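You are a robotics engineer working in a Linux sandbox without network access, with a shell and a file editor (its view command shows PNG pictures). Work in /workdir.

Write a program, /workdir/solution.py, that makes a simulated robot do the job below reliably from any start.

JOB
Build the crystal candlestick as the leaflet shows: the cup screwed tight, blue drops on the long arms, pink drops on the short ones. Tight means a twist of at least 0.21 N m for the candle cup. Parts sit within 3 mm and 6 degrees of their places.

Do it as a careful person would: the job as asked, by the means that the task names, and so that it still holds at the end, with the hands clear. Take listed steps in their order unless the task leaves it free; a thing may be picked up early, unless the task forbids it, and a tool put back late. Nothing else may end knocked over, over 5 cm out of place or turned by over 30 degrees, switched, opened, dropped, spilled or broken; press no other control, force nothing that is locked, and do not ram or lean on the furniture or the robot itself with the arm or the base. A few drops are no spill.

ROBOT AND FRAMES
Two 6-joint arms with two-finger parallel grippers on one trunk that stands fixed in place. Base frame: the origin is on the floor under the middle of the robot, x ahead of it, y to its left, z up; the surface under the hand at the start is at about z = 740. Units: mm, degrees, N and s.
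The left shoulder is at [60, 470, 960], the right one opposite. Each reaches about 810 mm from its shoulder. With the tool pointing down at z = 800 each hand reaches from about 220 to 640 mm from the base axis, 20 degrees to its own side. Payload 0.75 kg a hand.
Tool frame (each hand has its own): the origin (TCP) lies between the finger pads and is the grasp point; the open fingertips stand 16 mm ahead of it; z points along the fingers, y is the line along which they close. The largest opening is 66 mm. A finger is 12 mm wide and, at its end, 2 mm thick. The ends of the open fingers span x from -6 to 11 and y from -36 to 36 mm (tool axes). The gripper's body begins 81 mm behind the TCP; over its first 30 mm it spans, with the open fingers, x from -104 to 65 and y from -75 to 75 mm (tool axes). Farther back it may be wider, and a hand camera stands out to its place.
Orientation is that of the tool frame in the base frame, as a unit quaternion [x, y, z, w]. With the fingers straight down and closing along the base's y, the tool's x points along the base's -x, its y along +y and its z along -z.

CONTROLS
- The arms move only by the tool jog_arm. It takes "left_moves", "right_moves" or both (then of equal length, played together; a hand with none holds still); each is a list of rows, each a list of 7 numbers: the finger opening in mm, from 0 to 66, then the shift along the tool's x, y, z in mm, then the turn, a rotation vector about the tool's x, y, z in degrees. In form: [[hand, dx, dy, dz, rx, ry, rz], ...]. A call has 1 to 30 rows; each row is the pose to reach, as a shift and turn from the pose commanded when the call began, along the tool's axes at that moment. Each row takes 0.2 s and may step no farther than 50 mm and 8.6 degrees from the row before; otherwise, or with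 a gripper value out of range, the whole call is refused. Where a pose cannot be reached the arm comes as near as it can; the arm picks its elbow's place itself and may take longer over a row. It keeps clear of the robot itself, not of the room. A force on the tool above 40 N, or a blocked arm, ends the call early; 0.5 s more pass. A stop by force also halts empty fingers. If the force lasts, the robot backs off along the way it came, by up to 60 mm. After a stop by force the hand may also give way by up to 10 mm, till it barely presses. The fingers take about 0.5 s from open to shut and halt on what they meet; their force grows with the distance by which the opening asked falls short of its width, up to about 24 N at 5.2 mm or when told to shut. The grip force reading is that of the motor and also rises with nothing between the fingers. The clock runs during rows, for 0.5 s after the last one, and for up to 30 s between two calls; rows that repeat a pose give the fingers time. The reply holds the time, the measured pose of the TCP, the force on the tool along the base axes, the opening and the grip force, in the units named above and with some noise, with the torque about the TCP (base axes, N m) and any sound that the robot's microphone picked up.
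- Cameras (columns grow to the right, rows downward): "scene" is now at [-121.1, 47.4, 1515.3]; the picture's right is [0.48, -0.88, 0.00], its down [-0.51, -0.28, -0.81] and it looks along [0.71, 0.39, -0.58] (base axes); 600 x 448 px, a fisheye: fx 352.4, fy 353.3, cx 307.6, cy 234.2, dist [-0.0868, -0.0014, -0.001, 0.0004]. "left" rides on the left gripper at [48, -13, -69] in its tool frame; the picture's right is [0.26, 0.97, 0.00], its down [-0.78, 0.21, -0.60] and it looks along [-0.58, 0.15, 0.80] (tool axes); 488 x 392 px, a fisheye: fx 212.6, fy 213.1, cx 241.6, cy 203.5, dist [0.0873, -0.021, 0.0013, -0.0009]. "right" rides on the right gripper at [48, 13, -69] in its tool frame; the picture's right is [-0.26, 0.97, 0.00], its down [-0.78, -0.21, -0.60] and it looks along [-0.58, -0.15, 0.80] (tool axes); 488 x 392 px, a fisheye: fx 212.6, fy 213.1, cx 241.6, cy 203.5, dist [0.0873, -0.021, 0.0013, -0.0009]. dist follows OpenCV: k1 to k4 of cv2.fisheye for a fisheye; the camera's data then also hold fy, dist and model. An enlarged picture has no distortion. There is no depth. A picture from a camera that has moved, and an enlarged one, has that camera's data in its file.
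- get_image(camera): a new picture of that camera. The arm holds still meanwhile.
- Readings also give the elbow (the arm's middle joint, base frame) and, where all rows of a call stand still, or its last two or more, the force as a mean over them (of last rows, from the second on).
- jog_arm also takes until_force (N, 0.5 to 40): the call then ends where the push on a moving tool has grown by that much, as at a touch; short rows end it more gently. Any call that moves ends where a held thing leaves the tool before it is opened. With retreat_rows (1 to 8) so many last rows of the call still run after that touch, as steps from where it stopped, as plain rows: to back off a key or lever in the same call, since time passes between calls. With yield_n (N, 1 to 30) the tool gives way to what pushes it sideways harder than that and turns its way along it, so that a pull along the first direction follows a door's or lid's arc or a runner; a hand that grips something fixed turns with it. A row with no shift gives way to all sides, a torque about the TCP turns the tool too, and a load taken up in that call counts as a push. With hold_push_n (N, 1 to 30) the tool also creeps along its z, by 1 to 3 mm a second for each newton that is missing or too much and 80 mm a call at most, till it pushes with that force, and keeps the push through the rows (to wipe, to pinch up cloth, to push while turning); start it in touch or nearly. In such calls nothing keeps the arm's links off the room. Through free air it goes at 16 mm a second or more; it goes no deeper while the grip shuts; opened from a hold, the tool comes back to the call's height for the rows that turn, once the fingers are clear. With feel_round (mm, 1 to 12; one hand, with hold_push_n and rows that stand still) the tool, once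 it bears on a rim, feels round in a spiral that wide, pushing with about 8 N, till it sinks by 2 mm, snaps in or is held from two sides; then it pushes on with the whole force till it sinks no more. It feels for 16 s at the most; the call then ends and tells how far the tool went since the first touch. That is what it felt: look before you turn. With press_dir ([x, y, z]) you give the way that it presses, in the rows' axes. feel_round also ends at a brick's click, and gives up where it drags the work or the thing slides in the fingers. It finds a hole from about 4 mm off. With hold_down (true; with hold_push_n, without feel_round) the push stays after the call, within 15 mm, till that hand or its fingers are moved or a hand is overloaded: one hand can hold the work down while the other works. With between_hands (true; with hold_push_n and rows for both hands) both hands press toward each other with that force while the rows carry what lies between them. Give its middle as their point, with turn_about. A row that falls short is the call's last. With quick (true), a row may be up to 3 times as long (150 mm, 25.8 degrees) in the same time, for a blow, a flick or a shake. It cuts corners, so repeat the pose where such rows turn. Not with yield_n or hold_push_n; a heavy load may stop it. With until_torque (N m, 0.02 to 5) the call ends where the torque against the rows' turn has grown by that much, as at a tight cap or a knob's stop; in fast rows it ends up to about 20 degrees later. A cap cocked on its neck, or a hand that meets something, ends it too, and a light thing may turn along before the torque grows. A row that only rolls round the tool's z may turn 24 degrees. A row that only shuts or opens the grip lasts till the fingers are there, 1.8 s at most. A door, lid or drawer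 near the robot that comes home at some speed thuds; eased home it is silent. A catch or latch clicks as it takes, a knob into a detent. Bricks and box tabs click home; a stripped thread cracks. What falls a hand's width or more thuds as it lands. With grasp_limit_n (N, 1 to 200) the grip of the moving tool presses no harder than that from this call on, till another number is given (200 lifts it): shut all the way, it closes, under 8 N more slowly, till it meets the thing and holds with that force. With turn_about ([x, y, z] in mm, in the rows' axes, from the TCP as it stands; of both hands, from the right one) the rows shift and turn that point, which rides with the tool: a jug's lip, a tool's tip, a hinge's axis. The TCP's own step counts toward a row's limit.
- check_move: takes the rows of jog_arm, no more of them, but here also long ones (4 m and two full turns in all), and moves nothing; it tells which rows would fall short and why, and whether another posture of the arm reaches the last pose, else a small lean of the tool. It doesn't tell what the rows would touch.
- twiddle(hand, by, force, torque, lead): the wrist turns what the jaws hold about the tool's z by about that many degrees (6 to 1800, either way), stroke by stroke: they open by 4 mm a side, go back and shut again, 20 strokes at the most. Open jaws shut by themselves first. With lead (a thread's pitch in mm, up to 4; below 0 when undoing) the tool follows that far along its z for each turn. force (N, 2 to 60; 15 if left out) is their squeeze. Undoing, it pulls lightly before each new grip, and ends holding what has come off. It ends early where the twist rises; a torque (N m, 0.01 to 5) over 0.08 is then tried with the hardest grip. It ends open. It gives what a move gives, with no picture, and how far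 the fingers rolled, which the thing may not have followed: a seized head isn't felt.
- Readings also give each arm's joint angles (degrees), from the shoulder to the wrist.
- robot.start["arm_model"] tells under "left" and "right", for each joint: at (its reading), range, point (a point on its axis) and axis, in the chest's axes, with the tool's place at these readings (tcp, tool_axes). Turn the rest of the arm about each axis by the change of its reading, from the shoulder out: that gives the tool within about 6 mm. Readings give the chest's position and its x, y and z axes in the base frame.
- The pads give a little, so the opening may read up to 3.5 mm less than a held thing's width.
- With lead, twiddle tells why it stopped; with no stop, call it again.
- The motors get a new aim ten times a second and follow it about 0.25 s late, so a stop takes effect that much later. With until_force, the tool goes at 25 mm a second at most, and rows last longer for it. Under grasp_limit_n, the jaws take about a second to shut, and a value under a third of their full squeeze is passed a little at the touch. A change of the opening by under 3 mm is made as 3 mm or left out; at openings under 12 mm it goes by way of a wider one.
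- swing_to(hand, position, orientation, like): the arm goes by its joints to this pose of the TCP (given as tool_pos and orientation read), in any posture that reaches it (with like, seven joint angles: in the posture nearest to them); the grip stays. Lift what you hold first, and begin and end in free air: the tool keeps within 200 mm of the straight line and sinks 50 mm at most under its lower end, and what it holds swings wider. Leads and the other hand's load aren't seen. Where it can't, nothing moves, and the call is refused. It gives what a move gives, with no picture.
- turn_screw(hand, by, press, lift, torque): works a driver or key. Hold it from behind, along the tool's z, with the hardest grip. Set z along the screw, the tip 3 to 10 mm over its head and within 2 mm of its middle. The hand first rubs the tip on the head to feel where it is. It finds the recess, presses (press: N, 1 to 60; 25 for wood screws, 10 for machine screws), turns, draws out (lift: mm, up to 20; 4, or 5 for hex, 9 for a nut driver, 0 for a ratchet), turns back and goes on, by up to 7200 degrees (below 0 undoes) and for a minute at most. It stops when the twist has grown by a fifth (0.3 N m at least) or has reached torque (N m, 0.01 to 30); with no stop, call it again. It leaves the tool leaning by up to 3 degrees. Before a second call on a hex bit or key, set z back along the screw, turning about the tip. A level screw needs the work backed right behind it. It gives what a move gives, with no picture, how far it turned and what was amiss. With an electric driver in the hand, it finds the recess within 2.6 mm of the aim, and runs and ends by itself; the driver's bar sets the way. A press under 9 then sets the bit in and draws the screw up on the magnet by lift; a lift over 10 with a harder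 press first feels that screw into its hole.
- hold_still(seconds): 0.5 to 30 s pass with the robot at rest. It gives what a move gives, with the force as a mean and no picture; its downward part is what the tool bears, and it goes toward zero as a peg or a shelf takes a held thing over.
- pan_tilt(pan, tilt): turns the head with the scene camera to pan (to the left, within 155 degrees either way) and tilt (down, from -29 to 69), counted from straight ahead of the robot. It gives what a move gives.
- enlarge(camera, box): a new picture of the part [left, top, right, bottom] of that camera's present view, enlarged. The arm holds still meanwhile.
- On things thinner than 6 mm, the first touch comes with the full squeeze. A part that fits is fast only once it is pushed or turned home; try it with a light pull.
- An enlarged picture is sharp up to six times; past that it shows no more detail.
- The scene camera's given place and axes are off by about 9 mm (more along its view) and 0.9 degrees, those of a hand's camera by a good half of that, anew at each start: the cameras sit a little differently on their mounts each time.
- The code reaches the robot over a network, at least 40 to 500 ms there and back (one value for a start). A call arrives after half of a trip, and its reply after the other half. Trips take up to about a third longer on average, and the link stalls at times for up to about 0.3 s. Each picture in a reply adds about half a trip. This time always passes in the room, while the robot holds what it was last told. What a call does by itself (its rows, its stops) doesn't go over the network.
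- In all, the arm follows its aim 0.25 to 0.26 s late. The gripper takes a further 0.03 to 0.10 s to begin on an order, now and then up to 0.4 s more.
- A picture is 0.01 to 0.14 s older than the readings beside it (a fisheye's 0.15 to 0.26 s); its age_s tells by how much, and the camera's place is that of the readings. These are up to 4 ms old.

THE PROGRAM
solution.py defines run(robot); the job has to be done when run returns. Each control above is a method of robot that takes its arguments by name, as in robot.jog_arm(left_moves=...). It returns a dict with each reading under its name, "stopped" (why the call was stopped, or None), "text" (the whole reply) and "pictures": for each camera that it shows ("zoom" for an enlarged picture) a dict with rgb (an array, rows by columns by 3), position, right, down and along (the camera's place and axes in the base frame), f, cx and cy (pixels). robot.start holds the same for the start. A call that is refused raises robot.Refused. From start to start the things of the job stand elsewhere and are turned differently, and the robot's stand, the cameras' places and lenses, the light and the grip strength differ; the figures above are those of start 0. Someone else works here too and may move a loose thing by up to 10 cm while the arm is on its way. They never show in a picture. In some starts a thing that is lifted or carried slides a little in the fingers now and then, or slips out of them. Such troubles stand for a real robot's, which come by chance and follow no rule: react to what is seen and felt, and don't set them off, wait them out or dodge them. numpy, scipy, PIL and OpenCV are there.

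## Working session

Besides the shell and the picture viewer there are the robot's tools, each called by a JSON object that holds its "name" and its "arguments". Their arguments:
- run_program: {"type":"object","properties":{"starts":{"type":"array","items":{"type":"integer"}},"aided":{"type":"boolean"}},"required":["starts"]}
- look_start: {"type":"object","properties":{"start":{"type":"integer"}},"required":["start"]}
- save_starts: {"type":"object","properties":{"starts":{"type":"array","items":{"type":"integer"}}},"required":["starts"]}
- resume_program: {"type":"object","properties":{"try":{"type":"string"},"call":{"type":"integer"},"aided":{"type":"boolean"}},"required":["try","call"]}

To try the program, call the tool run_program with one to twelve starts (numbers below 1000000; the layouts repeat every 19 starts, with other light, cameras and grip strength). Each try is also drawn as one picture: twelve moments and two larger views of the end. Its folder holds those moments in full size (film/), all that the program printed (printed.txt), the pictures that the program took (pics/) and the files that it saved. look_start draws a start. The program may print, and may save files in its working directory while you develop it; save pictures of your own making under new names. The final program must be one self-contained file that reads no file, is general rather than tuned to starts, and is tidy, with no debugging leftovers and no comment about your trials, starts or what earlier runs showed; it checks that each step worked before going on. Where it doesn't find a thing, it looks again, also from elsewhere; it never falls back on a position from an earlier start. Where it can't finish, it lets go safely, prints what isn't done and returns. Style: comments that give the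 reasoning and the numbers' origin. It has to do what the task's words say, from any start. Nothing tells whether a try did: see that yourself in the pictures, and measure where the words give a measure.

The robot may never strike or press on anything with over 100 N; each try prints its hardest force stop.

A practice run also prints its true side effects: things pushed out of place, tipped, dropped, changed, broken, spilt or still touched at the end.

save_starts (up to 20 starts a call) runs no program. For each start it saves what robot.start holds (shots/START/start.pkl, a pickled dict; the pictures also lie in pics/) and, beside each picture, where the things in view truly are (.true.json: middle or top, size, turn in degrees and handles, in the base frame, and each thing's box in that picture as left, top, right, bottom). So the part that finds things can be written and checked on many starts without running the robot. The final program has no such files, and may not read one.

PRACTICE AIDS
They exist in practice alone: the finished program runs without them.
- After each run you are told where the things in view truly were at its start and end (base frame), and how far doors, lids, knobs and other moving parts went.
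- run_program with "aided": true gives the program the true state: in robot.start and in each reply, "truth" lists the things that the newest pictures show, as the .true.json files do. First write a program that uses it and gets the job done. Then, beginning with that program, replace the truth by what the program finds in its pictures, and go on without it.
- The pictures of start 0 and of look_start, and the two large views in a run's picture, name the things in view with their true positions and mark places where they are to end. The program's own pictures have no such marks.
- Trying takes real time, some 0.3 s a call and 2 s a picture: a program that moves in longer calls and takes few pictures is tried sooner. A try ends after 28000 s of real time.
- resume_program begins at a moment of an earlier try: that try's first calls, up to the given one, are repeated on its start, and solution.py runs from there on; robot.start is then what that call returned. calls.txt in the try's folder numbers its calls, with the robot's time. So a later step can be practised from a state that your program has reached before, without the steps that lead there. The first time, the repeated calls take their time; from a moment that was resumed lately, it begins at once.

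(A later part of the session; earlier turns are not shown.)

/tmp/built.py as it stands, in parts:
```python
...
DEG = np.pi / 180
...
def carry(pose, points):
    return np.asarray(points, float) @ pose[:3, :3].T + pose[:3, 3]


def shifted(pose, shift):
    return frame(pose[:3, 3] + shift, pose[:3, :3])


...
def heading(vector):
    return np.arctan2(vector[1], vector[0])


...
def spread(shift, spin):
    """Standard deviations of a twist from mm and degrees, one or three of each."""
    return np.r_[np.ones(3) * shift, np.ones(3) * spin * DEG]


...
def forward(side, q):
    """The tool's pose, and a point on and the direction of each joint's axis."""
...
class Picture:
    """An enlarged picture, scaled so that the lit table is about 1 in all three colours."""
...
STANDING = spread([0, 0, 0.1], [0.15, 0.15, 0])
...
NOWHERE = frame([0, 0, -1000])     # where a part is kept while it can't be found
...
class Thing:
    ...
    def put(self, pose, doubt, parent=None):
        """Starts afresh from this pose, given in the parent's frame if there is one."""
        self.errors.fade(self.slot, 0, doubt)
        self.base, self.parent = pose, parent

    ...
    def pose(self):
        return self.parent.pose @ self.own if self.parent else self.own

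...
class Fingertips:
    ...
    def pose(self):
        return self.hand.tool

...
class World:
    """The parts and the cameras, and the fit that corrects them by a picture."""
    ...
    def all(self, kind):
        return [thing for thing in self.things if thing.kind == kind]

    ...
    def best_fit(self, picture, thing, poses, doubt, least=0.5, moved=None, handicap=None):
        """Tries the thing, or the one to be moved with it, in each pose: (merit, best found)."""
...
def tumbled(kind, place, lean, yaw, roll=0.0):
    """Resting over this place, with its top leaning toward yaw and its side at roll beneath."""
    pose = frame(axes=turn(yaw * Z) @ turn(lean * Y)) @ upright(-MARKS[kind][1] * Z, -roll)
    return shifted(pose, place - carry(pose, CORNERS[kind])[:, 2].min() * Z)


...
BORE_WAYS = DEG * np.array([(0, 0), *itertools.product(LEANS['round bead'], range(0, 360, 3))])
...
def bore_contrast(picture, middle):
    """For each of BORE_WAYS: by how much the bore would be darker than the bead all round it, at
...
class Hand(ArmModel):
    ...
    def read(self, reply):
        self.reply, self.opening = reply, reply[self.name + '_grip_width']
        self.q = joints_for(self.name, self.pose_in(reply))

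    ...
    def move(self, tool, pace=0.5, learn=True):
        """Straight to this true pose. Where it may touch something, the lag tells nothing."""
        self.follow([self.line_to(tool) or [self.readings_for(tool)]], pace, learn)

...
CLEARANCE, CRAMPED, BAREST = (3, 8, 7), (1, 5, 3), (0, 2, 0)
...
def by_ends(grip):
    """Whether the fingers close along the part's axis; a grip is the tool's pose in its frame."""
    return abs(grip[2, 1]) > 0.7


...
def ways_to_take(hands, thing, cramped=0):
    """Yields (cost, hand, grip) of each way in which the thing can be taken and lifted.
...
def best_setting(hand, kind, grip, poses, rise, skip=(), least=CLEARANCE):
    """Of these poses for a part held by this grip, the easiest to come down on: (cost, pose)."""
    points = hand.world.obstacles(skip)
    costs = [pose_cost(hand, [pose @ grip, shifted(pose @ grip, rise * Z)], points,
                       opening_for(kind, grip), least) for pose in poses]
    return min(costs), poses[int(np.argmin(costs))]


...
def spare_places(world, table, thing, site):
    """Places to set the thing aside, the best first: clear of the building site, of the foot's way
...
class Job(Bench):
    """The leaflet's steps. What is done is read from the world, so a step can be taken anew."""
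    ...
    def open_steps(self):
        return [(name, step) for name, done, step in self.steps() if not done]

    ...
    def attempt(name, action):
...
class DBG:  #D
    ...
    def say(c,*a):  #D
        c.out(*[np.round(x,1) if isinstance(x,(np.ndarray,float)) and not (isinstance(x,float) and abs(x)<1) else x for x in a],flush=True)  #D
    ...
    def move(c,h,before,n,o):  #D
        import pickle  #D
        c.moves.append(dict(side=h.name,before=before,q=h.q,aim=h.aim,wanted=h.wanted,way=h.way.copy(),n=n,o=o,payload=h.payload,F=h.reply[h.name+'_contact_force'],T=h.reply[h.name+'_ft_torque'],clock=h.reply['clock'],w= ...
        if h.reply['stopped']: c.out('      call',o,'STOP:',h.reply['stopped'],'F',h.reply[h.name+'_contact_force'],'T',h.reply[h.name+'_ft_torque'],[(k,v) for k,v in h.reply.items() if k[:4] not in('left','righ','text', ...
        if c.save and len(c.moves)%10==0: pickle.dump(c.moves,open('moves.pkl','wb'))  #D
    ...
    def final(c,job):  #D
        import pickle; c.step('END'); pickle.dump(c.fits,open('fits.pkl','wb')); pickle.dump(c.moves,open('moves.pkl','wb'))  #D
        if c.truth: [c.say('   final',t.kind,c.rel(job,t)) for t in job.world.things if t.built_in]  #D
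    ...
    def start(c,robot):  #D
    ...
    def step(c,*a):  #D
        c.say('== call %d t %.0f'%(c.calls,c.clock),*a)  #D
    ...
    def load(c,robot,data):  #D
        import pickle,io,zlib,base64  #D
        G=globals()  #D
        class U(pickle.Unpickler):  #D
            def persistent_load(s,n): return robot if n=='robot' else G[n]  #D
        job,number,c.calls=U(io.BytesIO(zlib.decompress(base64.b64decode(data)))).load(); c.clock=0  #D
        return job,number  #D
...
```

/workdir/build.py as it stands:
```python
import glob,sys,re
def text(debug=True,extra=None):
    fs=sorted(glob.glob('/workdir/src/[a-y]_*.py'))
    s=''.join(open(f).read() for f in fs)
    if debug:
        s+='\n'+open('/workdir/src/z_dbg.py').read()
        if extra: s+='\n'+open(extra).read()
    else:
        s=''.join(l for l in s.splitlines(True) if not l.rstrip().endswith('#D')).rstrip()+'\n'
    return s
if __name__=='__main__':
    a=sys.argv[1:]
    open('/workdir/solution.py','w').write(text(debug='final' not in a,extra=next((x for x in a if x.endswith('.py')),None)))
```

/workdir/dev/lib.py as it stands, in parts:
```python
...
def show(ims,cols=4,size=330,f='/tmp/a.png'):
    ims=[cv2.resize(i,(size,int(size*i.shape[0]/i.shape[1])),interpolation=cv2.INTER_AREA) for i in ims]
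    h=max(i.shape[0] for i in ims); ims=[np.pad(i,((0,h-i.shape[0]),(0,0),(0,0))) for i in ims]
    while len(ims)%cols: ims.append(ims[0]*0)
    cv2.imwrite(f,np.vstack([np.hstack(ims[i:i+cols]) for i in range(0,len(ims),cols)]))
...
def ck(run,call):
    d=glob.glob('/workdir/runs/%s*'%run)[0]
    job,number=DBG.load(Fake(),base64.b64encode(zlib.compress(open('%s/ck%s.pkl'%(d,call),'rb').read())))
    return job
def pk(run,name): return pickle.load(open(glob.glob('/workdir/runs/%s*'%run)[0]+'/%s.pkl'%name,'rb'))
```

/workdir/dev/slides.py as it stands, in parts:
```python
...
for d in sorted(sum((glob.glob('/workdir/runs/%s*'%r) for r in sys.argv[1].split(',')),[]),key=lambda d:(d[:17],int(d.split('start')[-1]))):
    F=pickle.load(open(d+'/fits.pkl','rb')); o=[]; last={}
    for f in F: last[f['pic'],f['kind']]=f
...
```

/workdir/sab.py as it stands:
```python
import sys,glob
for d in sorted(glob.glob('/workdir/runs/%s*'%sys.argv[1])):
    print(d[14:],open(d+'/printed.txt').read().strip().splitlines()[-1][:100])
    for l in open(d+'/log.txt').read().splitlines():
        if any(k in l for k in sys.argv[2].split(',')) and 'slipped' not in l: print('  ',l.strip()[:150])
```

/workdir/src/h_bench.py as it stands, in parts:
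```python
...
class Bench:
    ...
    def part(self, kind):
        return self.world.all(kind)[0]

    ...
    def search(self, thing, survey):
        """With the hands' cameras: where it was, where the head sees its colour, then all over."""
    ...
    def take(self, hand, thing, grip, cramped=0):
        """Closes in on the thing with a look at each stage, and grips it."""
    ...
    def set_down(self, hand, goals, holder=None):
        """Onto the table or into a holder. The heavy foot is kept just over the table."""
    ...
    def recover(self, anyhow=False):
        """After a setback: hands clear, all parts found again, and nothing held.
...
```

```bash
cd /workdir && python3 sab.py 041 FELL,examined,"set down" | cut -c1-110 | sed 's/ err .* tilt/ tilt/' | awk '{printf "%s%s", $0, (NR%3?" |":"\n")}' | cut -c1-260; echo; grep -n -B22 -A32 -m1 "STOP" runs/041_start60/log.txt | cut -c1-190
```

```text
041_start60 The candlestick is built; the cup took 0.00 N m. |   == call 67 t 120 set down foot |   == call 69 t 122 set down foot
   == call 71 t 125 set down foot |   == call 91 t 162 set down foot |   FELL [([530.0, 41.0, 761.0], -106.0, 0, 234)]
   examined round bead lean 0.0 toward 0.0  tilt 0/0 |   FELL [([408.0, 100.0, 761.0], -31.0, 180, 99)] |   examined round bead lean 0.0 toward 0.0  tilt 0/180
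   FELL [([396.0, 91.0, 761.0], -25.0, 180, 92)] |   examined round bead lean 0.0 toward 0.0  tilt 0/180 |   FELL [([499.0, -341.0, 768.0], 89.0, 0, 509)]
   examined long bead lean 0.09831575844069387 toward 14.8  tilt 0/0 |   FELL [([591.0, -88.0, 755.0], -106.0, 0, 353)] |   examined cup lean 0.07130708545509133 toward -153.6  tilt 0/0
   FELL [([592.0, -89.0, 755.0], -106.0, 0, 355)] |   examined cup lean 0.05773094350501399 toward -132.2  tilt 0/0 |041_start61 The candlestick is built; the cup took 0.00 N m.
   == call 66 t 105 set down foot |   FELL [([298.0, 159.0, 761.0], -14.0, 0, 125)] |   examined round bead lean 0.0 toward 0.0  tilt 0/0
   FELL [([299.0, 161.0, 761.0], -13.0, 0, 127)] |   examined round bead lean 0.0 toward 0.0  tilt 0/0 |   FELL [([300.0, 163.0, 761.0], -13.0, 0, 129)]
   examined round bead lean 0.0 toward 0.0  tilt 0/0 |   FELL [([389.0, 120.0, 768.0], 116.0, 0, 120)] |   examined long bead lean 0.14412683417963 toward -91.9  tilt 0/0
   FELL [([483.0, -14.0, 755.0], 64.0, 0, 186)] |   examined cup lean 0.048033248235533614 toward -109.5  tilt 0/0 |   FELL [([481.0, -11.0, 755.0], 65.0, 0, 181)]
   examined cup lean 0.050222614530467294 toward -109.7  tilt 0/0 |041_start62 The candlestick is built; the cup took 0.00 N m. |   == call 63 t 106 set down round bead
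   examined cup lean 0.07108350606231141 toward 121.6  tilt 0/0 |   == call 99 t 189 set down cup |   == call 116 t 227 set down foot
   FELL [([314.0, 242.0, 761.0], 168.0, 0, 126)] |   examined round bead lean 0.0 toward 0.0  tilt 0/0 |   FELL [([314.0, 243.0, 761.0], 168.0, 0, 127)]
   examined round bead lean 0.0 toward 0.0  tilt 0/0 |   FELL [([314.0, 244.0, 761.0], 168.0, 0, 128)] |   examined round bead lean 0.0 toward 0.0  tilt 0/0
   FELL [([564.0, -65.0, 768.0], -77.0, 0, 308)] |   examined long bead lean 0.0868407194954804 toward 22.5  tilt 0/0 |   FELL [([452.0, -147.0, 755.0], 128.0, 0, 296)]
   examined cup lean 0.05368617057018815 toward -122.3  tilt 0/0 |   examined cup lean 0.031148848630976937 toward -97.3  tilt 0/0 |041_start63 The candlestick is built; the cup took 0.00 N m.
   == call 63 t 122 set down foot |   FELL [([317.0, 160.0, 761.0], 0.0, 0, 119)] |   examined round bead lean 0.0 toward 0.0  tilt 0/0
   FELL [([295.0, 189.0, 761.0], 1.0, 0, 151)] |   examined round bead lean 0.0 toward 0.0  tilt 0/0 |   FELL [([298.0, 187.0, 761.0], 1.0, 0, 148)]
   examined round bead lean 0.0 toward 0.0  tilt 0/0 |   FELL [([296.0, -293.0, 768.0], -91.0, 0, 433)] |   examined long bead lean 0.11258207416166832 toward -28.7  tilt 0/0
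   FELL [([289.0, -21.0, 755.0], -50.0, 0, 196)] |   examined cup lean 0.11901825433090164 toward -120.2  tilt 0/0 |   FELL [([290.0, -20.0, 755.0], -50.0, 0, 194)]
   examined cup lean 0.09875206026703379 toward -106.5  tilt 0/0 |

56-   fit#43 right foot n317 found 0.94 col 0.98 mah 0.3  [ 0.1 -0.6  0.6 -0.   0.1 -0.1]  err [-1.2  5.7 -0.5] yaw 1 tilt 0/0
57-   fit#44 right pink holder n122 found 0.95 col 0.75 mah 0.8  [-0.2  0.6  0.4 -0.1  0.  -0.1]  err [1.1 5.4 0. ] yaw 1 tilt 0/0
58-   fit#45 right foot n341 found 0.98 col 0.98 mah 2.0  [-1.  -2.2  2.1 -0.2 -0.2 -0.1]  err [-1.5  5.6 -0.5] yaw 1 tilt 0/0
59-   fit#46 right round bead n164 found 0.99 col 1.00 mah 1.2  [-3.1 -3.8  5.3 -0.  -0.1  0.1]  err [-0.   6.2 -0. ] yaw 32 tilt 0/0
60-   fit#47 right candle n135 found 0.78 col 1.00 mah 9.0  [ 5.  -4.4  5.7  1.3  8.5 -2.2]  err [1.3 3.2 0.5] yaw 24 tilt 0/0
61-   fit#48 right blue holder n203 found 0.99 col 0.82 mah 0.2  [ 0.2 -0.3  0.   0.  -0.1  0.1]  err [-0.6  3.8 -0. ] yaw 0 tilt 0/0
62-   fit#49 right foot n344 found 0.96 col 0.99 mah 1.6  [-0.9 -0.8  1.8  0.1 -0.1 -0.2]  err [-1.5  5.6 -0.5] yaw 1 tilt 0/0
63-   fit#50 right candle n130 found 0.83 col 1.00 mah 11.0  [ 2.  -3.1  7.5  0.4  1.5 -0.5]  err [0.5 3.2 0.5] yaw 26 tilt 0/0
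64-   fit#51 right blue holder n197 found 1.00 col 0.69 mah 2.2  [ 0.4 -0.2  1.7 -0.3 -0.2  0.3]  err [-0.4  3.8 -0. ] yaw 0 tilt 0/0
65-   fit#52 right pink holder n139 found 0.96 col 0.70 mah 0.7  [-0.4 -0.5  0.2  0.1  0.   0. ]  err [0.3 4.8 0. ] yaw 0 tilt 0/0
66-   fit#53 right foot n259 found 0.97 col 0.93 mah 2.7  [-0.3 -1.1 -0.2  0.1  0.1 -0.3]  err [-1.3  5.5 -0.5] yaw 1 tilt 0/0
67-zeros [ 0.1 -0.   0.   0.4  1.3 -1.2] camera [-3.3  6.2 -4.6 -0.3  0.6  0.7]
68-table from 230.0 to [650. 640. 645. 645. 650. 650. 685. 675. 795.]
69-== call 55 t 93 MARK stand the foot within reach None
70-site [315. 130. 740.] cost 4.4 left 425.0 right 651.9 []
71-== call 55 t 93 take foot left tilt 10.0
72-   fit#54 left foot n326 found 0.98 col 0.96 mah 1.2  [ 0.4  0.5  2.5 -0.2  0.1  0.1]  err [-0.2  4.8 -0.5] yaw 1 tilt 0/0
73-   fit#55 left foot n283 found 0.98 col 0.96 mah 0.5  [-0.1  0.1 -0.6  0.1 -0.1 -0. ]  err [-0.3  4.8 -0.5] yaw 0 tilt 0/0
74-   fit#56 left foot n275 found 0.99 col 0.94 mah 1.4  [ 0.2  0.2 -0.8  0.1 -0.1 -0. ]  err [-0.3  5.  -0.5] yaw 1 tilt 0/0
75-      settled 3 [ 0.4  0.5  1.2 -0.  -0.  -0.1]
76-   width 8.5
77-== call 67 t 120 set down foot
78:      call {} STOP: stopped in row 3 (left hand): the force on the tool passed its limit at 40 N (the readings are from after the stop); the commanded pose is now the measured one F [-10.
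79-== call 68 t 121 SETBACK stand the foot within reach the left arm was stopped: stopped in row 3 (left hand): the force on the tool passed its limit at 40 N (the readings are from after th
80-== call 69 t 122 set down foot
81-      call {} STOP: stopped in row 4 (left hand): the force on the tool passed its limit at 40 N (the readings are from after the stop); the commanded pose is now the measured one F [-4.1
82-== call 70 t 124 SETBACK clear the hands the left arm was stopped: stopped in row 4 (left hand): the force on the tool passed its limit at 40 N (the readings are from after the stop); the
83-== call 71 t 125 set down foot
84-   fit#57 left foot n234 found 0.91 col 0.94 mah 1.1  [ 0.1  0.7 -1.1 -0.3 -0.3  0. ]  err [-0.3  4.9 -0.1] yaw -0 tilt 0/0
85-   fit#58 left foot n322 found 0.99 col 0.96 mah 0.7  [-0.1 -0.9  0.5 -0.1 -0.   0.2]  err [ 0.2  4.9 -0.5] yaw 0 tilt 0/0
86-   fit#59 scene foot n129 found 0.98 col 0.96 mah 0.4  [-0.1  0.7 -5.7  0.   0.  -0. ]  err [-1.3  5.  -0.5] yaw -0 tilt 0/0
87-   fit#60 scene round bead n25 found 0.96 col 1.00 mah 1.0  [-0.3  1.1 58.4 -0.  -0.1 -0.1]  err [ 0.6  6.2 -0. ] yaw 32 tilt 0/0
88-   fit#61 scene crown n247 found 0.97 col 0.86 mah 0.0  [ 0.5 -0.1 -2.2 -0.   0.   0. ]  err [-2.8  6.1  0. ] yaw 0 tilt 0/0
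89-   fit#62 scene cup n23 found 0.91 col 1.00 mah 0.0  [ 0.1  0.2  3.3  0.  -0.5 -0.4]  err [-0.1  6.3  0.5] yaw 22 tilt 0/0
90-   fit#63 scene candle n31 found 1.00 col 1.00 mah 0.3  [-0.2 -0.4  1.2 -0.1 -0.  -0. ]  err [1.6 3.4 0.5] yaw 26 tilt 0/0
91-   fit#64 scene blue holder n58 found 1.00 col 0.95 mah 0.2  [-0.   0.6 -0.7  0.1 -0.1 -0.1]  err [-114.8  104.9    0. ] yaw -2 tilt 0/0
92-   fit#65 scene pink holder n28 found 0.96 col 1.00 mah 0.0  [-0.   0.2 -0.5  0.  -0.1 -0. ]  err [0.3 4.7 0. ] yaw 0 tilt 0/0
93-== call 83 t 145 MARK stand the foot within reach None
94-site [315. 130. 740.] cost 4.3 left 425.0 right 651.9 []
95-== call 83 t 145 take foot left tilt 10.0
96-   fit#66 left foot n327 found 0.98 col 0.96 mah 0.8  [ 0.6  0.8  2.4 -0.1 -0.1  0. ]  err [ 0.5  4.5 -0.5] yaw -0 tilt 0/0
97-   fit#67 left foot n292 found 0.98 col 0.96 mah 0.4  [ 0.2  0.1 -0.3  0.  -0.1 -0. ]  err [ 0.5  4.5 -0.5] yaw -0 tilt 0/0
98-   fit#68 left foot n275 found 0.98 col 0.95 mah 1.0  [ 0.1  0.3 -1.   0.1 -0.   0. ]  err [ 0.5  4.6 -0.5] yaw -0 tilt 0/0
99-      settled 0 [-1.1  0.1 -1.   0.1  0.1 -0.2]
100-   width 8.5
101-== call 91 t 162 set down foot
102-   fit#69 left foot n229 found 0.88 col 0.97 mah 0.9  [-0.2  1.4  0.3 -1.3 -0.4 -0.2]  err [-0.7  4.2 -1.1] yaw 0 tilt 1/1
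103-   fit#70 left foot n334 found 0.97 col 0.97 mah 0.8  [-0.5 -0.5  1.8 -0.1  0.2 -0.2]  err [-1.1  4.2 -0.5] yaw 0 tilt 0/0
104-== call 98 t 175 MARK put on the round bead None
105-== call 98 t 175 take round bead right tilt 40.0
106-   fit#71 right round bead n228 found 0.89 col 1.00 mah 0.6  [ 0.3 -1.   3.5 -0.2 -1.3  0.3]  err [ 1.2  7.  -0. ] yaw 30 tilt 0/0
107-   fit#72 right round bead n269 found 0.77 col 1.00 mah 1.9  [-0.1  0.5  1.3  0.1  0.6 -0.1]  err [ 1.4  6.9 -0. ] yaw 31 tilt 0/0
108-   fit#73 right round bead n271 found 0.87 col 0.90 mah 1.1  [ 0.1 -0.2 -0.3 -0.   1.  -0.2]  err [ 1.1  6.7 -0. ] yaw 32 tilt 0/0
109-      settled 0 [-0.4  0.8  1.   0.1 -0.2  1.2]
110-   width 43.5
```

```bash
cd /workdir && sed -n '78p;81p' runs/041_start60/log.txt | cut -c180-400; cat > /tmp/s.py <<'EOF'
exec(open('/workdir/dev/lib.py').read())
M=pk('041_start60','moves')
for m in M:
    if 112<m['clock']<128 or 158<m['clock']<172: print(m['side'],round(m['clock'],1),'rows',m['n'],'w',m['w'],forward(m['side'],m['before'])[0][:3,3].round(),'->',forward(m['side'],m['q'])[0][:3,3].round(),'aim',forward(m['side'],m['aim'])[0][:3,3].round(),'q',(m['q']/DEG).round(),m['F'],m['T'])
EOF
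python3 /tmp/s.py; sed -n '64,73p' runs/041_start60/calls.txt | cut -c1-330; grep -c "force on the tool passed" runs/0[234]*/log.txt | grep -v ":0"
```

```text
 F [-10.4, 11.6, -4.3] T [-0.13, -0.02, -0.02] []
 F [-4.1, 3.7, -1.6] T [-0.22, -0.07, 0.01] []
left 113.6 rows 2 w 28.9 [468.   5. 844.] -> [467.   7. 838.] aim [473.   3. 864.] q [49. 57. 41. -1. 72.  3.] [13.0, -14.4, -2.3] [0.06, 0.15, -0.01]
left 114.8 rows 2 w 28.9 [467.   7. 838.] -> [467.   6. 838.] aim [472.   1. 869.] q [49. 57. 41. -1. 72.  3.] [4.2, -4.2, -4.9] [-0.07, -0.18, -0.02]
left 116.1 rows 2 w 28.9 [467.   6. 838.] -> [468.   6. 841.] aim [473.   1. 871.] q [49. 57. 41. -1. 72.  3.] [6.1, -7.6, -4.6] [-0.03, -0.13, 0.01]
left 117.7 rows 4 w 8.5 [468.   6. 841.] -> [468.   6. 842.] aim [472.   2. 860.] q [49. 56. 41. -1. 72.  3.] [11.6, -13.0, 1.7] [0.23, 0.29, -0.02]
left 119.5 rows 5 w 8.5 [468.   6. 842.] -> [468.   8. 848.] aim [476.   1. 893.] q [49. 56. 40. -1. 74.  3.] [3.0, -4.4, -12.2] [-0.13, -0.2, -0.01]
left 120.8 rows 18 w 8.5 [468.   8. 848.] -> [462.  14. 841.] aim [319. 117. 875.] q [49. 55. 44. -1. 72.  2.] [-10.4, 11.6, -4.3] [-0.13, -0.02, -0.02]
left 122.4 rows 4 w 8.5 [462.  14. 841.] -> [464.  11. 845.] aim [467.   9. 865.] q [49. 55. 43. -1. 72.  2.] [-3.0, 3.2, -10.8] [-0.22, -0.13, -0.01]
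left 123.8 rows 5 w 8.5 [464.  11. 845.] -> [464.  11. 841.] aim [469.   8. 888.] q [49. 55. 44. -1. 71.  2.] [-4.1, 3.7, -1.6] [-0.22, -0.07, 0.01]
left 125.4 rows 4 w 8.5 [464.  11. 841.] -> [465.  10. 842.] aim [469.   6. 865.] q [49. 55. 44. -1. 70.  2.] [5.4, -6.7, -10.0] [-0.15, -0.19, -0.01]
left 127.1 rows 5 w 8.5 [465.  10. 842.] -> [464.  10. 848.] aim [470.   4. 892.] q [49. 55. 43. -1. 72.  3.] [12.9, -12.8, -15.0] [-0.21, -0.15, 0.02]
left 158.4 rows 6 w 28.5 [462.  14. 872.] -> [467.  11. 843.] aim [471.   7. 853.] q [49. 55. 44. -1. 70.  2.] [-9.6, 9.2, 1.1] [0.24, 0.11, -0.04]
left 160.5 rows 4 w 8.5 [467.  11. 843.] -> [466.  10. 843.] aim [471.   8. 860.] q [49. 55. 44. -1. 70.  2.] [7.5, -10.8, 4.2] [0.27, 0.29, 0.07]
left 162.3 rows 5 w 8.5 [466.  10. 843.] -> [465.  11. 849.] aim [471.   3. 892.] q [49. 54. 44. -1. 72.  2.] [6.5, -8.0, -10.9] [-0.15, -0.19, 0.01]
left 166.6 rows 17 w 8.5 [465.  11. 849.] -> [316. 124. 854.] aim [319. 117. 875.] q [ 53.  18. 108.   1.  44.  -6.] [5.0, -7.7, -11.4] [0.08, 0.1, 0.04]
left 168.9 rows 5 w 8.5 [316. 124. 854.] -> [316. 124. 844.] aim [320. 116. 855.] q [ 53.  20. 107.   1.  44.  -6.] [-3.5, 4.3, -4.3] [0.06, 0.1, -0.01]
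left 170.7 rows 5 w 8.5 [316. 124. 844.] -> [316. 125. 843.] aim [317. 121. 841.] q [ 53.  20. 107.   1.  43.  -6.] [-5.7, 8.6, 13.9] [0.11, 0.15, 0.02]
64 114.8 s jog_arm
65 116.1 s jog_arm
66 117.7 s jog_arm
67 119.5 s jog_arm
68 120.8 s jog_arm
69 122.4 s jog_arm
70 123.8 s jog_arm
71 125.4 s jog_arm
72 127.1 s jog_arm
73 127.4 s enlarge
runs/041_start60/log.txt:4
```

```bash
cd /workdir && cat > dev/x_topple.py <<'EOF'
# dev only: lays parts down in tumbled poses, forgets them, and has them stood up again
def truth(t):
    DBG.raw.get_image(camera='scene'); return [(u['centre'],u['tilt']) for u in DBG.truth or [] if DBG.KIND.get(u['name'])==t.kind]
def topple(J,t,lean,tilt):
    places=spare_places(J.world,J.table,t,J.site)[:4]
    ways=sorted((w for w in ways_to_take(J.hands,t,1) if abs(np.arccos(-w[2][2,2])/DEG-tilt)<3 and w[2][2,0]*(tilt-90)>0 and not by_ends(w[2])),key=lambda w:w[0])
    for place in places:
        for c,h,g in ways[:6]:
            goals=[tumbled(t.kind,place,lean*DEG,y*DEG,heading(g[:,2])) for y in J.world.random.permutation(np.arange(0,360,20))]
            goals=[p for p in goals if np.isfinite(best_setting(h,t.kind,g,[p],35,[t],CRAMPED)[0])][:2]
            if goals:
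                J.take(h,t,g,1); h.move(shifted(h.tool,30*Z),learn=False)
                try: J.set_down(h,goals)
                except Setback as e: DBG.say('   topple:',e); J.recover()
                DBG.step('TOPPLED',t.kind,lean,'toward',heading(t.pose[:,2])/DEG,truth(t)); return
    DBG.step('TOPPLED not',t.kind,lean,len(ways))
_lying=grips_for_lying; ENDS=[False]
def grips_for_lying(t,c): return ((a,g) for a,g in _lying(t,c) if by_ends(g) or not ENDS[0])
def run(robot):
    g=np.random.default_rng(int(abs(robot.start['left_tool_pos'][0])*10)); J=Job(DBG.start(robot))
    while J.open_steps()[0][0].split()[0] in('find','stand'): J.attempt(*J.open_steps()[0]) or J.recover()
    for kind,stages,ends in (('round bead',[(35,20)],0),('round bead',[(65,40)],0),('round bead',[(90,45)],0),('cup',[(88,45),(180,135)],0),('cup',[(71,35)],1),('long bead',[(90,45)],1)):
        t=J.part(kind)
        if t.missing: continue
        for s in stages: J.attempt('topple',partial(topple,J,t,*s)) or J.recover()
        t.put(NOWHERE,STANDING); J.recover(); ENDS[0]=ends
        for k in range(4):
            if not t.lies: break
            J.attempt('stand',partial(J.make_way,t)) or J.attempt('rec',J.recover); ENDS[0]=0
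        ENDS[0]=0; DBG.step('RESULT',kind,k,truth(t))
    DBG.final(J)
EOF
python3 build.py dev/x_topple.py && python3 -c "import solution"
```

```text
(no output)
```

{"name": "run_program", "arguments": {"starts": [61,68], "aided": true}}

```text
start 61: the program ran to its end; ended at 883 s after 429 calls; force stops 0; side effects: none; picture: runs/042_start61/film.png
truly, at the start (base frame, mm): candlestick foot middle [350.0, 0.0, 817.0], turned 79.0 degrees; round stem bead middle [298.0, 157.0, 761.0], turned -14.0 degrees; long stem bead middle [390.0, 118.0, 768.0], turned 117.0 degrees; hook crown middle [526.0, 115.0, 748.0], turned -96.0 degrees; candle middle [560.0, -15.0, 775.0], turned 91.0 degrees; long prism drop middle [460.0, -112.0, 789.0], turned 1.0 degrees; long prism drop middle [506.0, -111.0, 789.0], turned 1.0 degrees; long prism drop middle [552.0, -110.0, 789.0], turned 1.0 degrees; long prism drop middle [598.0, -110.0, 789.0], turned 1.0 degrees; short prism drop middle [427.0, -213.0, 778.0], turned -13.0 degrees; short prism drop middle [472.0, -223.0, 778.0], turned -13.0 degrees; short prism drop middle [516.0, -234.0, 778.0], turned -13.0 degrees; short prism drop middle [561.0, -245.0, 778.0], turned -13.0 degrees; candle cup middle [482.0, -14.0, 755.0], turned 64.0 degrees; drop holder middle [494.0, -229.0, 753.0], turned -103.0 degrees; drop holder middle [529.0, -111.0, 753.0], turned -89.0 degrees
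truly, at the end (base frame, mm): candlestick foot middle [308.0, 40.0, 817.0], turned 75.0 degrees; round stem bead middle [325.0, 190.0, 762.0], turned -119.0 degrees; long stem bead middle [424.0, 202.0, 768.0], turned 133.0 degrees; hook crown middle [526.0, 115.0, 748.0], turned -96.0 degrees; candle middle [560.0, -15.0, 775.0], turned 91.0 degrees; long prism drop middle [460.0, -112.0, 789.0], turned 1.0 degrees; long prism drop middle [506.0, -111.0, 789.0], turned 1.0 degrees; long prism drop middle [552.0, -110.0, 789.0], turned 1.0 degrees; long prism drop middle [598.0, -110.0, 789.0], turned 1.0 degrees; short prism drop middle [427.0, -213.0, 778.0], turned -13.0 degrees; short prism drop middle [472.0, -223.0, 778.0], turned -13.0 degrees; short prism drop middle [516.0, -234.0, 778.0], turned -13.0 degrees; short prism drop middle [561.0, -245.0, 778.0], turned -13.0 degrees; candle cup middle [281.0, 419.0, 755.0], turned 132.0 degrees; sample sign middle [650.0, 268.0, 757.0], turned -84.0 degrees; sample lustre middle [755.0, 280.0, 855.0], turned -82.0 degrees

start 68: the program ran to its end; ended at 811 s after 410 calls; force stops 0; side effects: none; picture: runs/042_start68/film.png
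truly, at the start (base frame, mm): candlestick foot middle [403.0, 22.0, 817.0], turned 13.0 degrees; round stem bead middle [467.0, 177.0, 761.0], turned -71.0 degrees; long stem bead middle [277.0, -224.0, 768.0], turned -116.0 degrees; hook crown middle [379.0, 375.0, 748.0], turned -102.0 degrees; candle middle [403.0, 118.0, 775.0], turned -114.0 degrees; long prism drop middle [380.0, -136.0, 789.0], turned 10.0 degrees; long prism drop middle [426.0, -127.0, 789.0], turned 10.0 degrees; long prism drop middle [471.0, -119.0, 789.0], turned 10.0 degrees; long prism drop middle [516.0, -111.0, 789.0], turned 10.0 degrees; short prism drop middle [377.0, -235.0, 778.0], turned 12.0 degrees; short prism drop middle [422.0, -226.0, 778.0], turned 12.0 degrees; short prism drop middle [467.0, -217.0, 778.0], turned 12.0 degrees; short prism drop middle [512.0, -208.0, 778.0], turned 12.0 degrees; candle cup middle [564.0, 83.0, 755.0], turned 28.0 degrees; drop holder middle [448.0, -123.0, 753.0], turned -80.0 degrees; drop holder middle [445.0, -221.0, 753.0], turned -78.0 degrees
truly, at the end (base frame, mm): candlestick foot middle [326.0, 68.0, 817.0], turned 0.0 degrees; round stem bead middle [498.0, 197.0, 762.0], turned -162.0 degrees; long stem bead middle [260.0, -234.0, 768.0], turned -126.0 degrees; hook crown middle [379.0, 375.0, 748.0], turned -102.0 degrees; candle middle [382.0, 229.0, 775.0], turned -151.0 degrees; long prism drop middle [380.0, -136.0, 789.0], turned 10.0 degrees; long prism drop middle [426.0, -127.0, 789.0], turned 10.0 degrees; long prism drop middle [471.0, -119.0, 789.0], turned 10.0 degrees; long prism drop middle [516.0, -111.0, 789.0], turned 10.0 degrees; short prism drop middle [377.0, -235.0, 778.0], turned 12.0 degrees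; short prism drop middle [422.0, -226.0, 778.0], turned 12.0 degrees; short prism drop middle [467.0, -217.0, 778.0], turned 12.0 degrees; candle cup middle [549.0, 285.0, 755.0], turned -56.0 degrees; drop holder middle [445.0, -221.0, 753.0], turned -78.0 degrees; drop holder middle [448.0, -123.0, 753.0], turned -80.0 degrees
Could not stand: there is no way to set the cup aside.
```

```bash
cd /workdir && python3 sab.py 042 TOPPLED,RESULT,SETBACK,examined,topple,bore," take ",width | sed 's/== call [0-9]* t [0-9]* //; s/ err .* tilt/ tilt/; s/round bead/rb/' | awk '/bore/{b=$0;next} {if(b)print b; b=""; print}' | cut -c1-100 | awk '{printf "%s%s", $0, (/RESULT/?"\n":" |")}' | tr -s ' '
```

```text
Traceback (most recent call last):
  File "/workdir/sab.py", line 3, in <module>
    print(d[14:],open(d+'/printed.txt').read().strip().splitlines()[-1][:100])
                 ~~~~~~~~~~~~~~~~~~~~~~~~~~~~~~~~~~~~~~~~~~~~~~~~~~^^^^
IndexError: list index out of range
```

```bash
cd /workdir && sed -i "s/.read().strip().splitlines()\[-1\]\[:100\]/.read().strip().split('\\\\n')[-1][:100]/" sab.py && cat > top.sh <<'EOF'
python3 sab.py $1 TOPPLED,RESULT,SETBACK,examined,topple,bore," take ",width | sed 's/== call [0-9]* t [0-9]* //; s/ err .* tilt/ tilt/; s/round bead/rb/' | awk '/bore/{b=$0;next} {if(b)print b; b=""; print}' | cut -c1-100 | awk '{printf "%s%s", $0, (/RESULT/?"\n":" |")}' | tr -s ' '
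EOF
bash top.sh 042
```

```text
042_start61 | take foot left tilt 0.0 | width 8.5 | take rb left tilt 20.0 | width 46.4 | TOPPLED rb 35 toward 58.2 [([306.0, 188.0, 763.0], 38)] | bore [35. 54.] 0.91 upright -0.24 others 0.41 | examined rb lean 35.0 toward 54.0 tilt 35/38 | take rb left tilt 25.0 | width 43.4 | RESULT rb 1 [([303.0, 189.0, 761.0], 0)]
 take rb left tilt 40.0 | width 43.6 | TOPPLED rb 65 toward -1.6 [([303.0, 189.0, 763.0], 67)] | bore [65. 93.] 0.15 upright 0.03 others 0.14 | examined rb lean 65.0 toward 93.0 tilt 65/67 | take rb left tilt 40.0 | width 46.4 | RESULT rb 1 [([296.0, 186.0, 762.0], 90)]
 take rb left tilt 45.0 | width 45.4 | TOPPLED rb 90 toward 38.3 [([305.0, 184.0, 763.0], 67)] | bore [ 35. 195.] 0.11 upright -0.16 others 0.1 | examined rb lean 35.0 toward -165.0 tilt 35/67 | take rb left tilt 35.0 | width 45.7 | RESULT rb 1 [([325.0, 190.0, 762.0], 90)]
 take cup left tilt 45.0 | width 28.3 | topple: the cup has to be taken anew | examined cup lean 0.06142768331612241 toward -6.4 tilt 0/0 | TOPPLED cup 88 toward -6.4 [([318.0, 431.0, 755.0], 0)] | TOPPLED not cup 180 0 | examined cup lean 0.05662549892440436 toward -24.9 tilt 0/0 | RESULT cup 0 [([318.0, 431.0, 755.0], 0)]
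 take cup left tilt 35.0 | width 28.3 | TOPPLED cup 71 toward 20.8 [([315.0, 427.0, 754.0], 70)] | examined cup lean 68.6 toward 20.1 tilt 69/70 | take cup left tilt 90.0 | width 30.4 | take cup left tilt 45.0 | width 29.7 | RESULT cup 2 [([281.0, 419.0, 755.0], 0)]
 take long bead left tilt 45.0 | width 32.9 | TOPPLED long bead 90 toward 39.7 [([427.0, 200.0, 756.0], 90)] | examined long bead lean 89.2 toward 40.0 tilt 89/90 | take long bead left tilt 90.0 | width 55.3 | take long bead left tilt 50.0 | width 30.8 | RESULT long bead 2 [([424.0, 202.0, 768.0], 0)]
042_start68 Could not stand: there is no way to set the cup aside. | take candle left tilt 0.0 | width 19.0 | take foot left tilt 0.0 | width 8.6 | take rb left tilt 20.0 | width 46.0 | TOPPLED rb 35 toward -3.9 [([471.0, 181.0, 763.0], 38)] | bore [ 35. 351.] 0.41 upright 0.1 others 0.18 | examined rb lean 35.0 toward -9.0 tilt 35/38 | take rb left tilt 35.0 | width 43.1 | RESULT rb 1 [([474.0, 183.0, 761.0], 0)]
 take rb left tilt 40.0 | width 44.8 | TOPPLED rb 65 toward -102.5 [([471.0, 184.0, 763.0], 67)] | bore [ 65. 255.] 0.4 upright -0.04 others 0.17 | examined rb lean 65.0 toward -105.0 tilt 65/67 | take rb left tilt 40.0 | width 43.1 | RESULT rb 1 [([489.0, 197.0, 761.0], 0)]
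 take rb left tilt 45.0 | width 46.0 | TOPPLED rb 90 toward 59.2 [([484.0, 201.0, 762.0], 90)] | bore [ 35. 255.] 0.13 upright -0.06 others 0.13 | examined rb lean 35.0 toward -105.0 tilt 35/90 | take rb left tilt 15.0 | width 44.5 | RESULT rb 1 [([498.0, 197.0, 762.0], 90)]
 TOPPLED not cup 88 0 | TOPPLED not cup 180 0 | bore [ 90. 291.] 0.32 upright 0.03 others 0.12 | examined rb lean 90.0 toward -69.0 tilt 90/90 | examined cup lean 0.07365710075831577 toward -164.2 tilt 0/0 | RESULT cup 0 [([564.0, 83.0, 755.0], 0)]
 take cup left tilt 35.0 | width 28.3 | TOPPLED cup 71 toward 120.6 [([552.0, 281.0, 754.0], 70)] | examined cup lean 68.1 toward 121.3 tilt 68/70 | SETBACK stand there is no way to set the cup aside | examined cup lean 68.0 toward 121.5 tilt 68/70 | take cup left tilt 35.0 | width 27.9 | RESULT cup 2 [([549.0, 285.0, 755.0], 0)]
 take long bead right tilt 45.0 | width 31.9 | TOPPLED long bead 90 toward -60.1 [([276.0, -234.0, 756.0], 90)] | examined long bead lean 91.4 toward -59.0 tilt 91/90 | take long bead right tilt 90.0 | width 55.5 | take long bead right tilt 50.0 | width 30.8 | RESULT long bead 2 [([260.0, -234.0, 768.0], 0)]
```

```bash
cd /workdir && cat > /tmp/s.py <<'EOF'
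exec(open('/workdir/dev/lib.py').read())
import re
ims=[]
for run,which in (('042_start61',(1,2)),('042_start68',(2,))):
    L=open('/workdir/runs/%s/log.txt'%run).read().splitlines(); G=[[]]
    for i,l in enumerate(L):
        if l.startswith('   bore'): G[-1].append((int(re.search(r'fit#(\d+)',L[i-1]).group(1)),l))
        if 'examined round' in l: G.append([])
    for w in which:
        print(run,w,[g[1][8:20] for g in G[w]])
        row=[cv2.imread('/workdir/runs/%s/f%03d.jpg'%(run,g[0])) for g in G[w]]; ims+=row+[row[0]*0]*(5-len(row))
show(ims,5,250)
EOF
python3 /tmp/s.py
```

```text
042_start61 1 ['[ 90. 303.] ', '[65. 93.] 0.', '[65. 93.] 0.', '[65. 93.] 0.', '[65. 93.] 0.']
042_start61 2 ['[ 65. 105.] ', '[65. 75.] 0.', '[65. 75.] 0.', '[35. 15.] 0.', '[ 35. 195.] ']
042_start68 2 ['[ 35. 186.] ', '[ 90. 297.] ', '[90. 60.] 0.', '[90. 60.] 0.', '[ 35. 255.] ']
```

View /tmp/a.png

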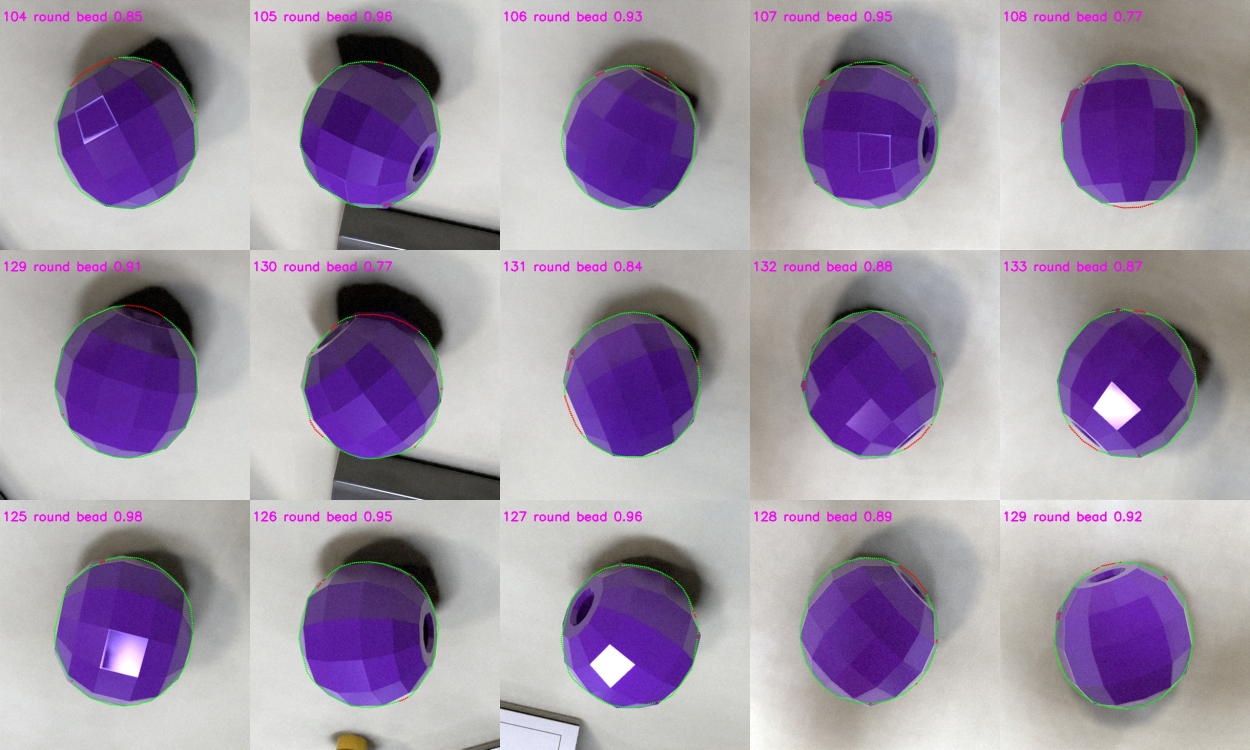

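```bash
cd /workdir && cat > dev/t12.py <<'EOF'
exec(open('/workdir/dev/lib.py').read())
import re
from PIL import Image
DBG.quiet=2
class Cam:
    name='x'
    def eye_rates(s): return np.zeros((6,len(W.errors.x)))
W=World(); B=W.all('round bead')[0]
WAYS=DEG*np.array([(0,0),*itertools.product((90,67,38),range(0,360,10))]); BORE_WAYS=WAYS
out=[]
for d in sum((sorted(glob.glob('/workdir/runs/%s*'%r)) for r in sys.argv[2].split(',')),[]):
    L=open(d+'/log.txt').read().splitlines(); G=[[]]; T=[]; last=''
    for i,l in enumerate(L):
        if 'TOPPLED round' in l or 'FELL' in l: last=l[l.index('TOPPLED')+19:] if 'TOPP' in l else 'fell'
        if l.startswith('   bore'): G[-1].append(int(re.findall(r'fit#(\d+)',' '.join(L[max(0,i-3):i]))[-1]))
        if 'examined round' in l: G.append([]); T.append((last.split('[')[0],l.split('/')[-1])); last=''
    F={f['n']:f for f in pickle.load(open(d+'/fits.pkl','rb'))}; Z_=sorted(glob.glob(d+'/pics/*_zoom.png'))
    for g,t in list(zip(G,T))[:int(sys.argv[3])]:
        M,C=[],[]; t0=time.time()
        for n in g:
            f=F[n]; p=Z_[f['pic']-1]; data=json.load(open(p[:-4]+'.json')); data['rgb']=np.array(Image.open(p).convert('RGB'))
            cam=Cam(); cam.eye=f['eye']; pic=Picture(cam,data,f['white']); mid=carry(f['pose'],21*Z)
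            poses=[shifted(q,mid-carry(q,21*Z)) for q in (tumbled('round bead',mid,*w) for w in WAYS)]
            M.append([W.best_fit(pic,B,[q],spread(2,2),0.3)[0] for q in poses]); C.append(bore_contrast(pic,mid))
        M,C=np.array(M),np.array(C); out.append((d[14:],t,M,C)); pickle.dump(out,open(sys.argv[1],'wb'))
        def best(s): k=s.argmax(); ax=np.c_[np.sin(WAYS[:,0])*np.cos(WAYS[:,1]),np.sin(WAYS[:,0])*np.sin(WAYS[:,1]),np.cos(WAYS[:,0])]; return '%s +%.2f'%((WAYS[k]/DEG).round(),s[k]-s[abs(ax@ax[k])<np.cos(22*DEG)].max())
        print(d[14:],t,len(g),'outline',best(M.sum(0)),'bore',best(C.sum(0)),'both',best(M.sum(0)+C.sum(0)),'%.0fs'%(time.time()-t0),flush=True)
EOF
export OMP_NUM_THREADS=1; (timeout 570 python3 dev/t12.py /tmp/b1.pkl 042 4 > /tmp/o1.txt 2>&1 & timeout 570 python3 dev/t12.py /tmp/b2.pkl 041 2 > /tmp/o2.txt 2>&1; wait; cut -c1-220 /tmp/o1.txt /tmp/o2.txt)
```

```text
042_start61 ('35 toward 58.2 ', '38') 5 outline [38. 60.] +0.24 bore [38. 50.] +0.69 both [38. 50.] +0.92 25s
042_start61 ('65 toward -1.6 ', '67') 5 outline [67. 10.] +0.13 bore [ 38. 120.] +0.02 both [67.  0.] +0.12 23s
042_start61 ('90 toward 38.3 ', '67') 5 outline [ 67. 300.] +0.09 bore [ 38. 250.] +0.02 both [ 67. 300.] +0.11 25s
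042_start68 ('35 toward -3.9 ', '38') 5 outline [ 38. 350.] +0.04 bore [ 38. 350.] +0.25 both [ 38. 350.] +0.43 22s
042_start68 ('65 toward -102.5 ', '67') 5 outline [ 67. 260.] +0.18 bore [ 67. 260.] +0.09 both [ 67. 260.] +0.26 21s
042_start68 ('90 toward 59.2 ', '90') 5 outline [0. 0.] +0.06 bore [90. 60.] +0.00 both [ 90. 240.] +0.05 23s
042_start68 ('', '90') 5 outline [ 90. 290.] +0.13 bore [ 90. 290.] +0.19 both [ 90. 290.] +0.59 22s
041_start60 ('fell', '0') 5 outline [0. 0.] +0.20 bore [0. 0.] +0.85 both [0. 0.] +1.14 25s
041_start60 ('fell', '180') 3 outline [90. 70.] +0.05 bore [0. 0.] +0.60 both [0. 0.] +0.55 14s
041_start61 ('fell', '0') 5 outline [0. 0.] +0.24 bore [0. 0.] +1.15 both [0. 0.] +1.41 24s
041_start61 ('fell', '0') 5 outline [0. 0.] +0.27 bore [0. 0.] +1.15 both [0. 0.] +1.48 22s
041_start62 ('fell', '0') 5 outline [0. 0.] +0.21 bore [0. 0.] +1.17 both [0. 0.] +1.42 21s
041_start62 ('fell', '0') 5 outline [0. 0.] +0.15 bore [0. 0.] +1.17 both [0. 0.] +1.37 23s
041_start63 ('fell', '0') 5 outline [ 67. 140.] +0.03 bore [0. 0.] +1.11 both [0. 0.] +1.09 23s
041_start63 ('fell', '0') 5 outline [ 38. 120.] +0.00 bore [0. 0.] +1.12 both [0. 0.] +1.18 28s
```

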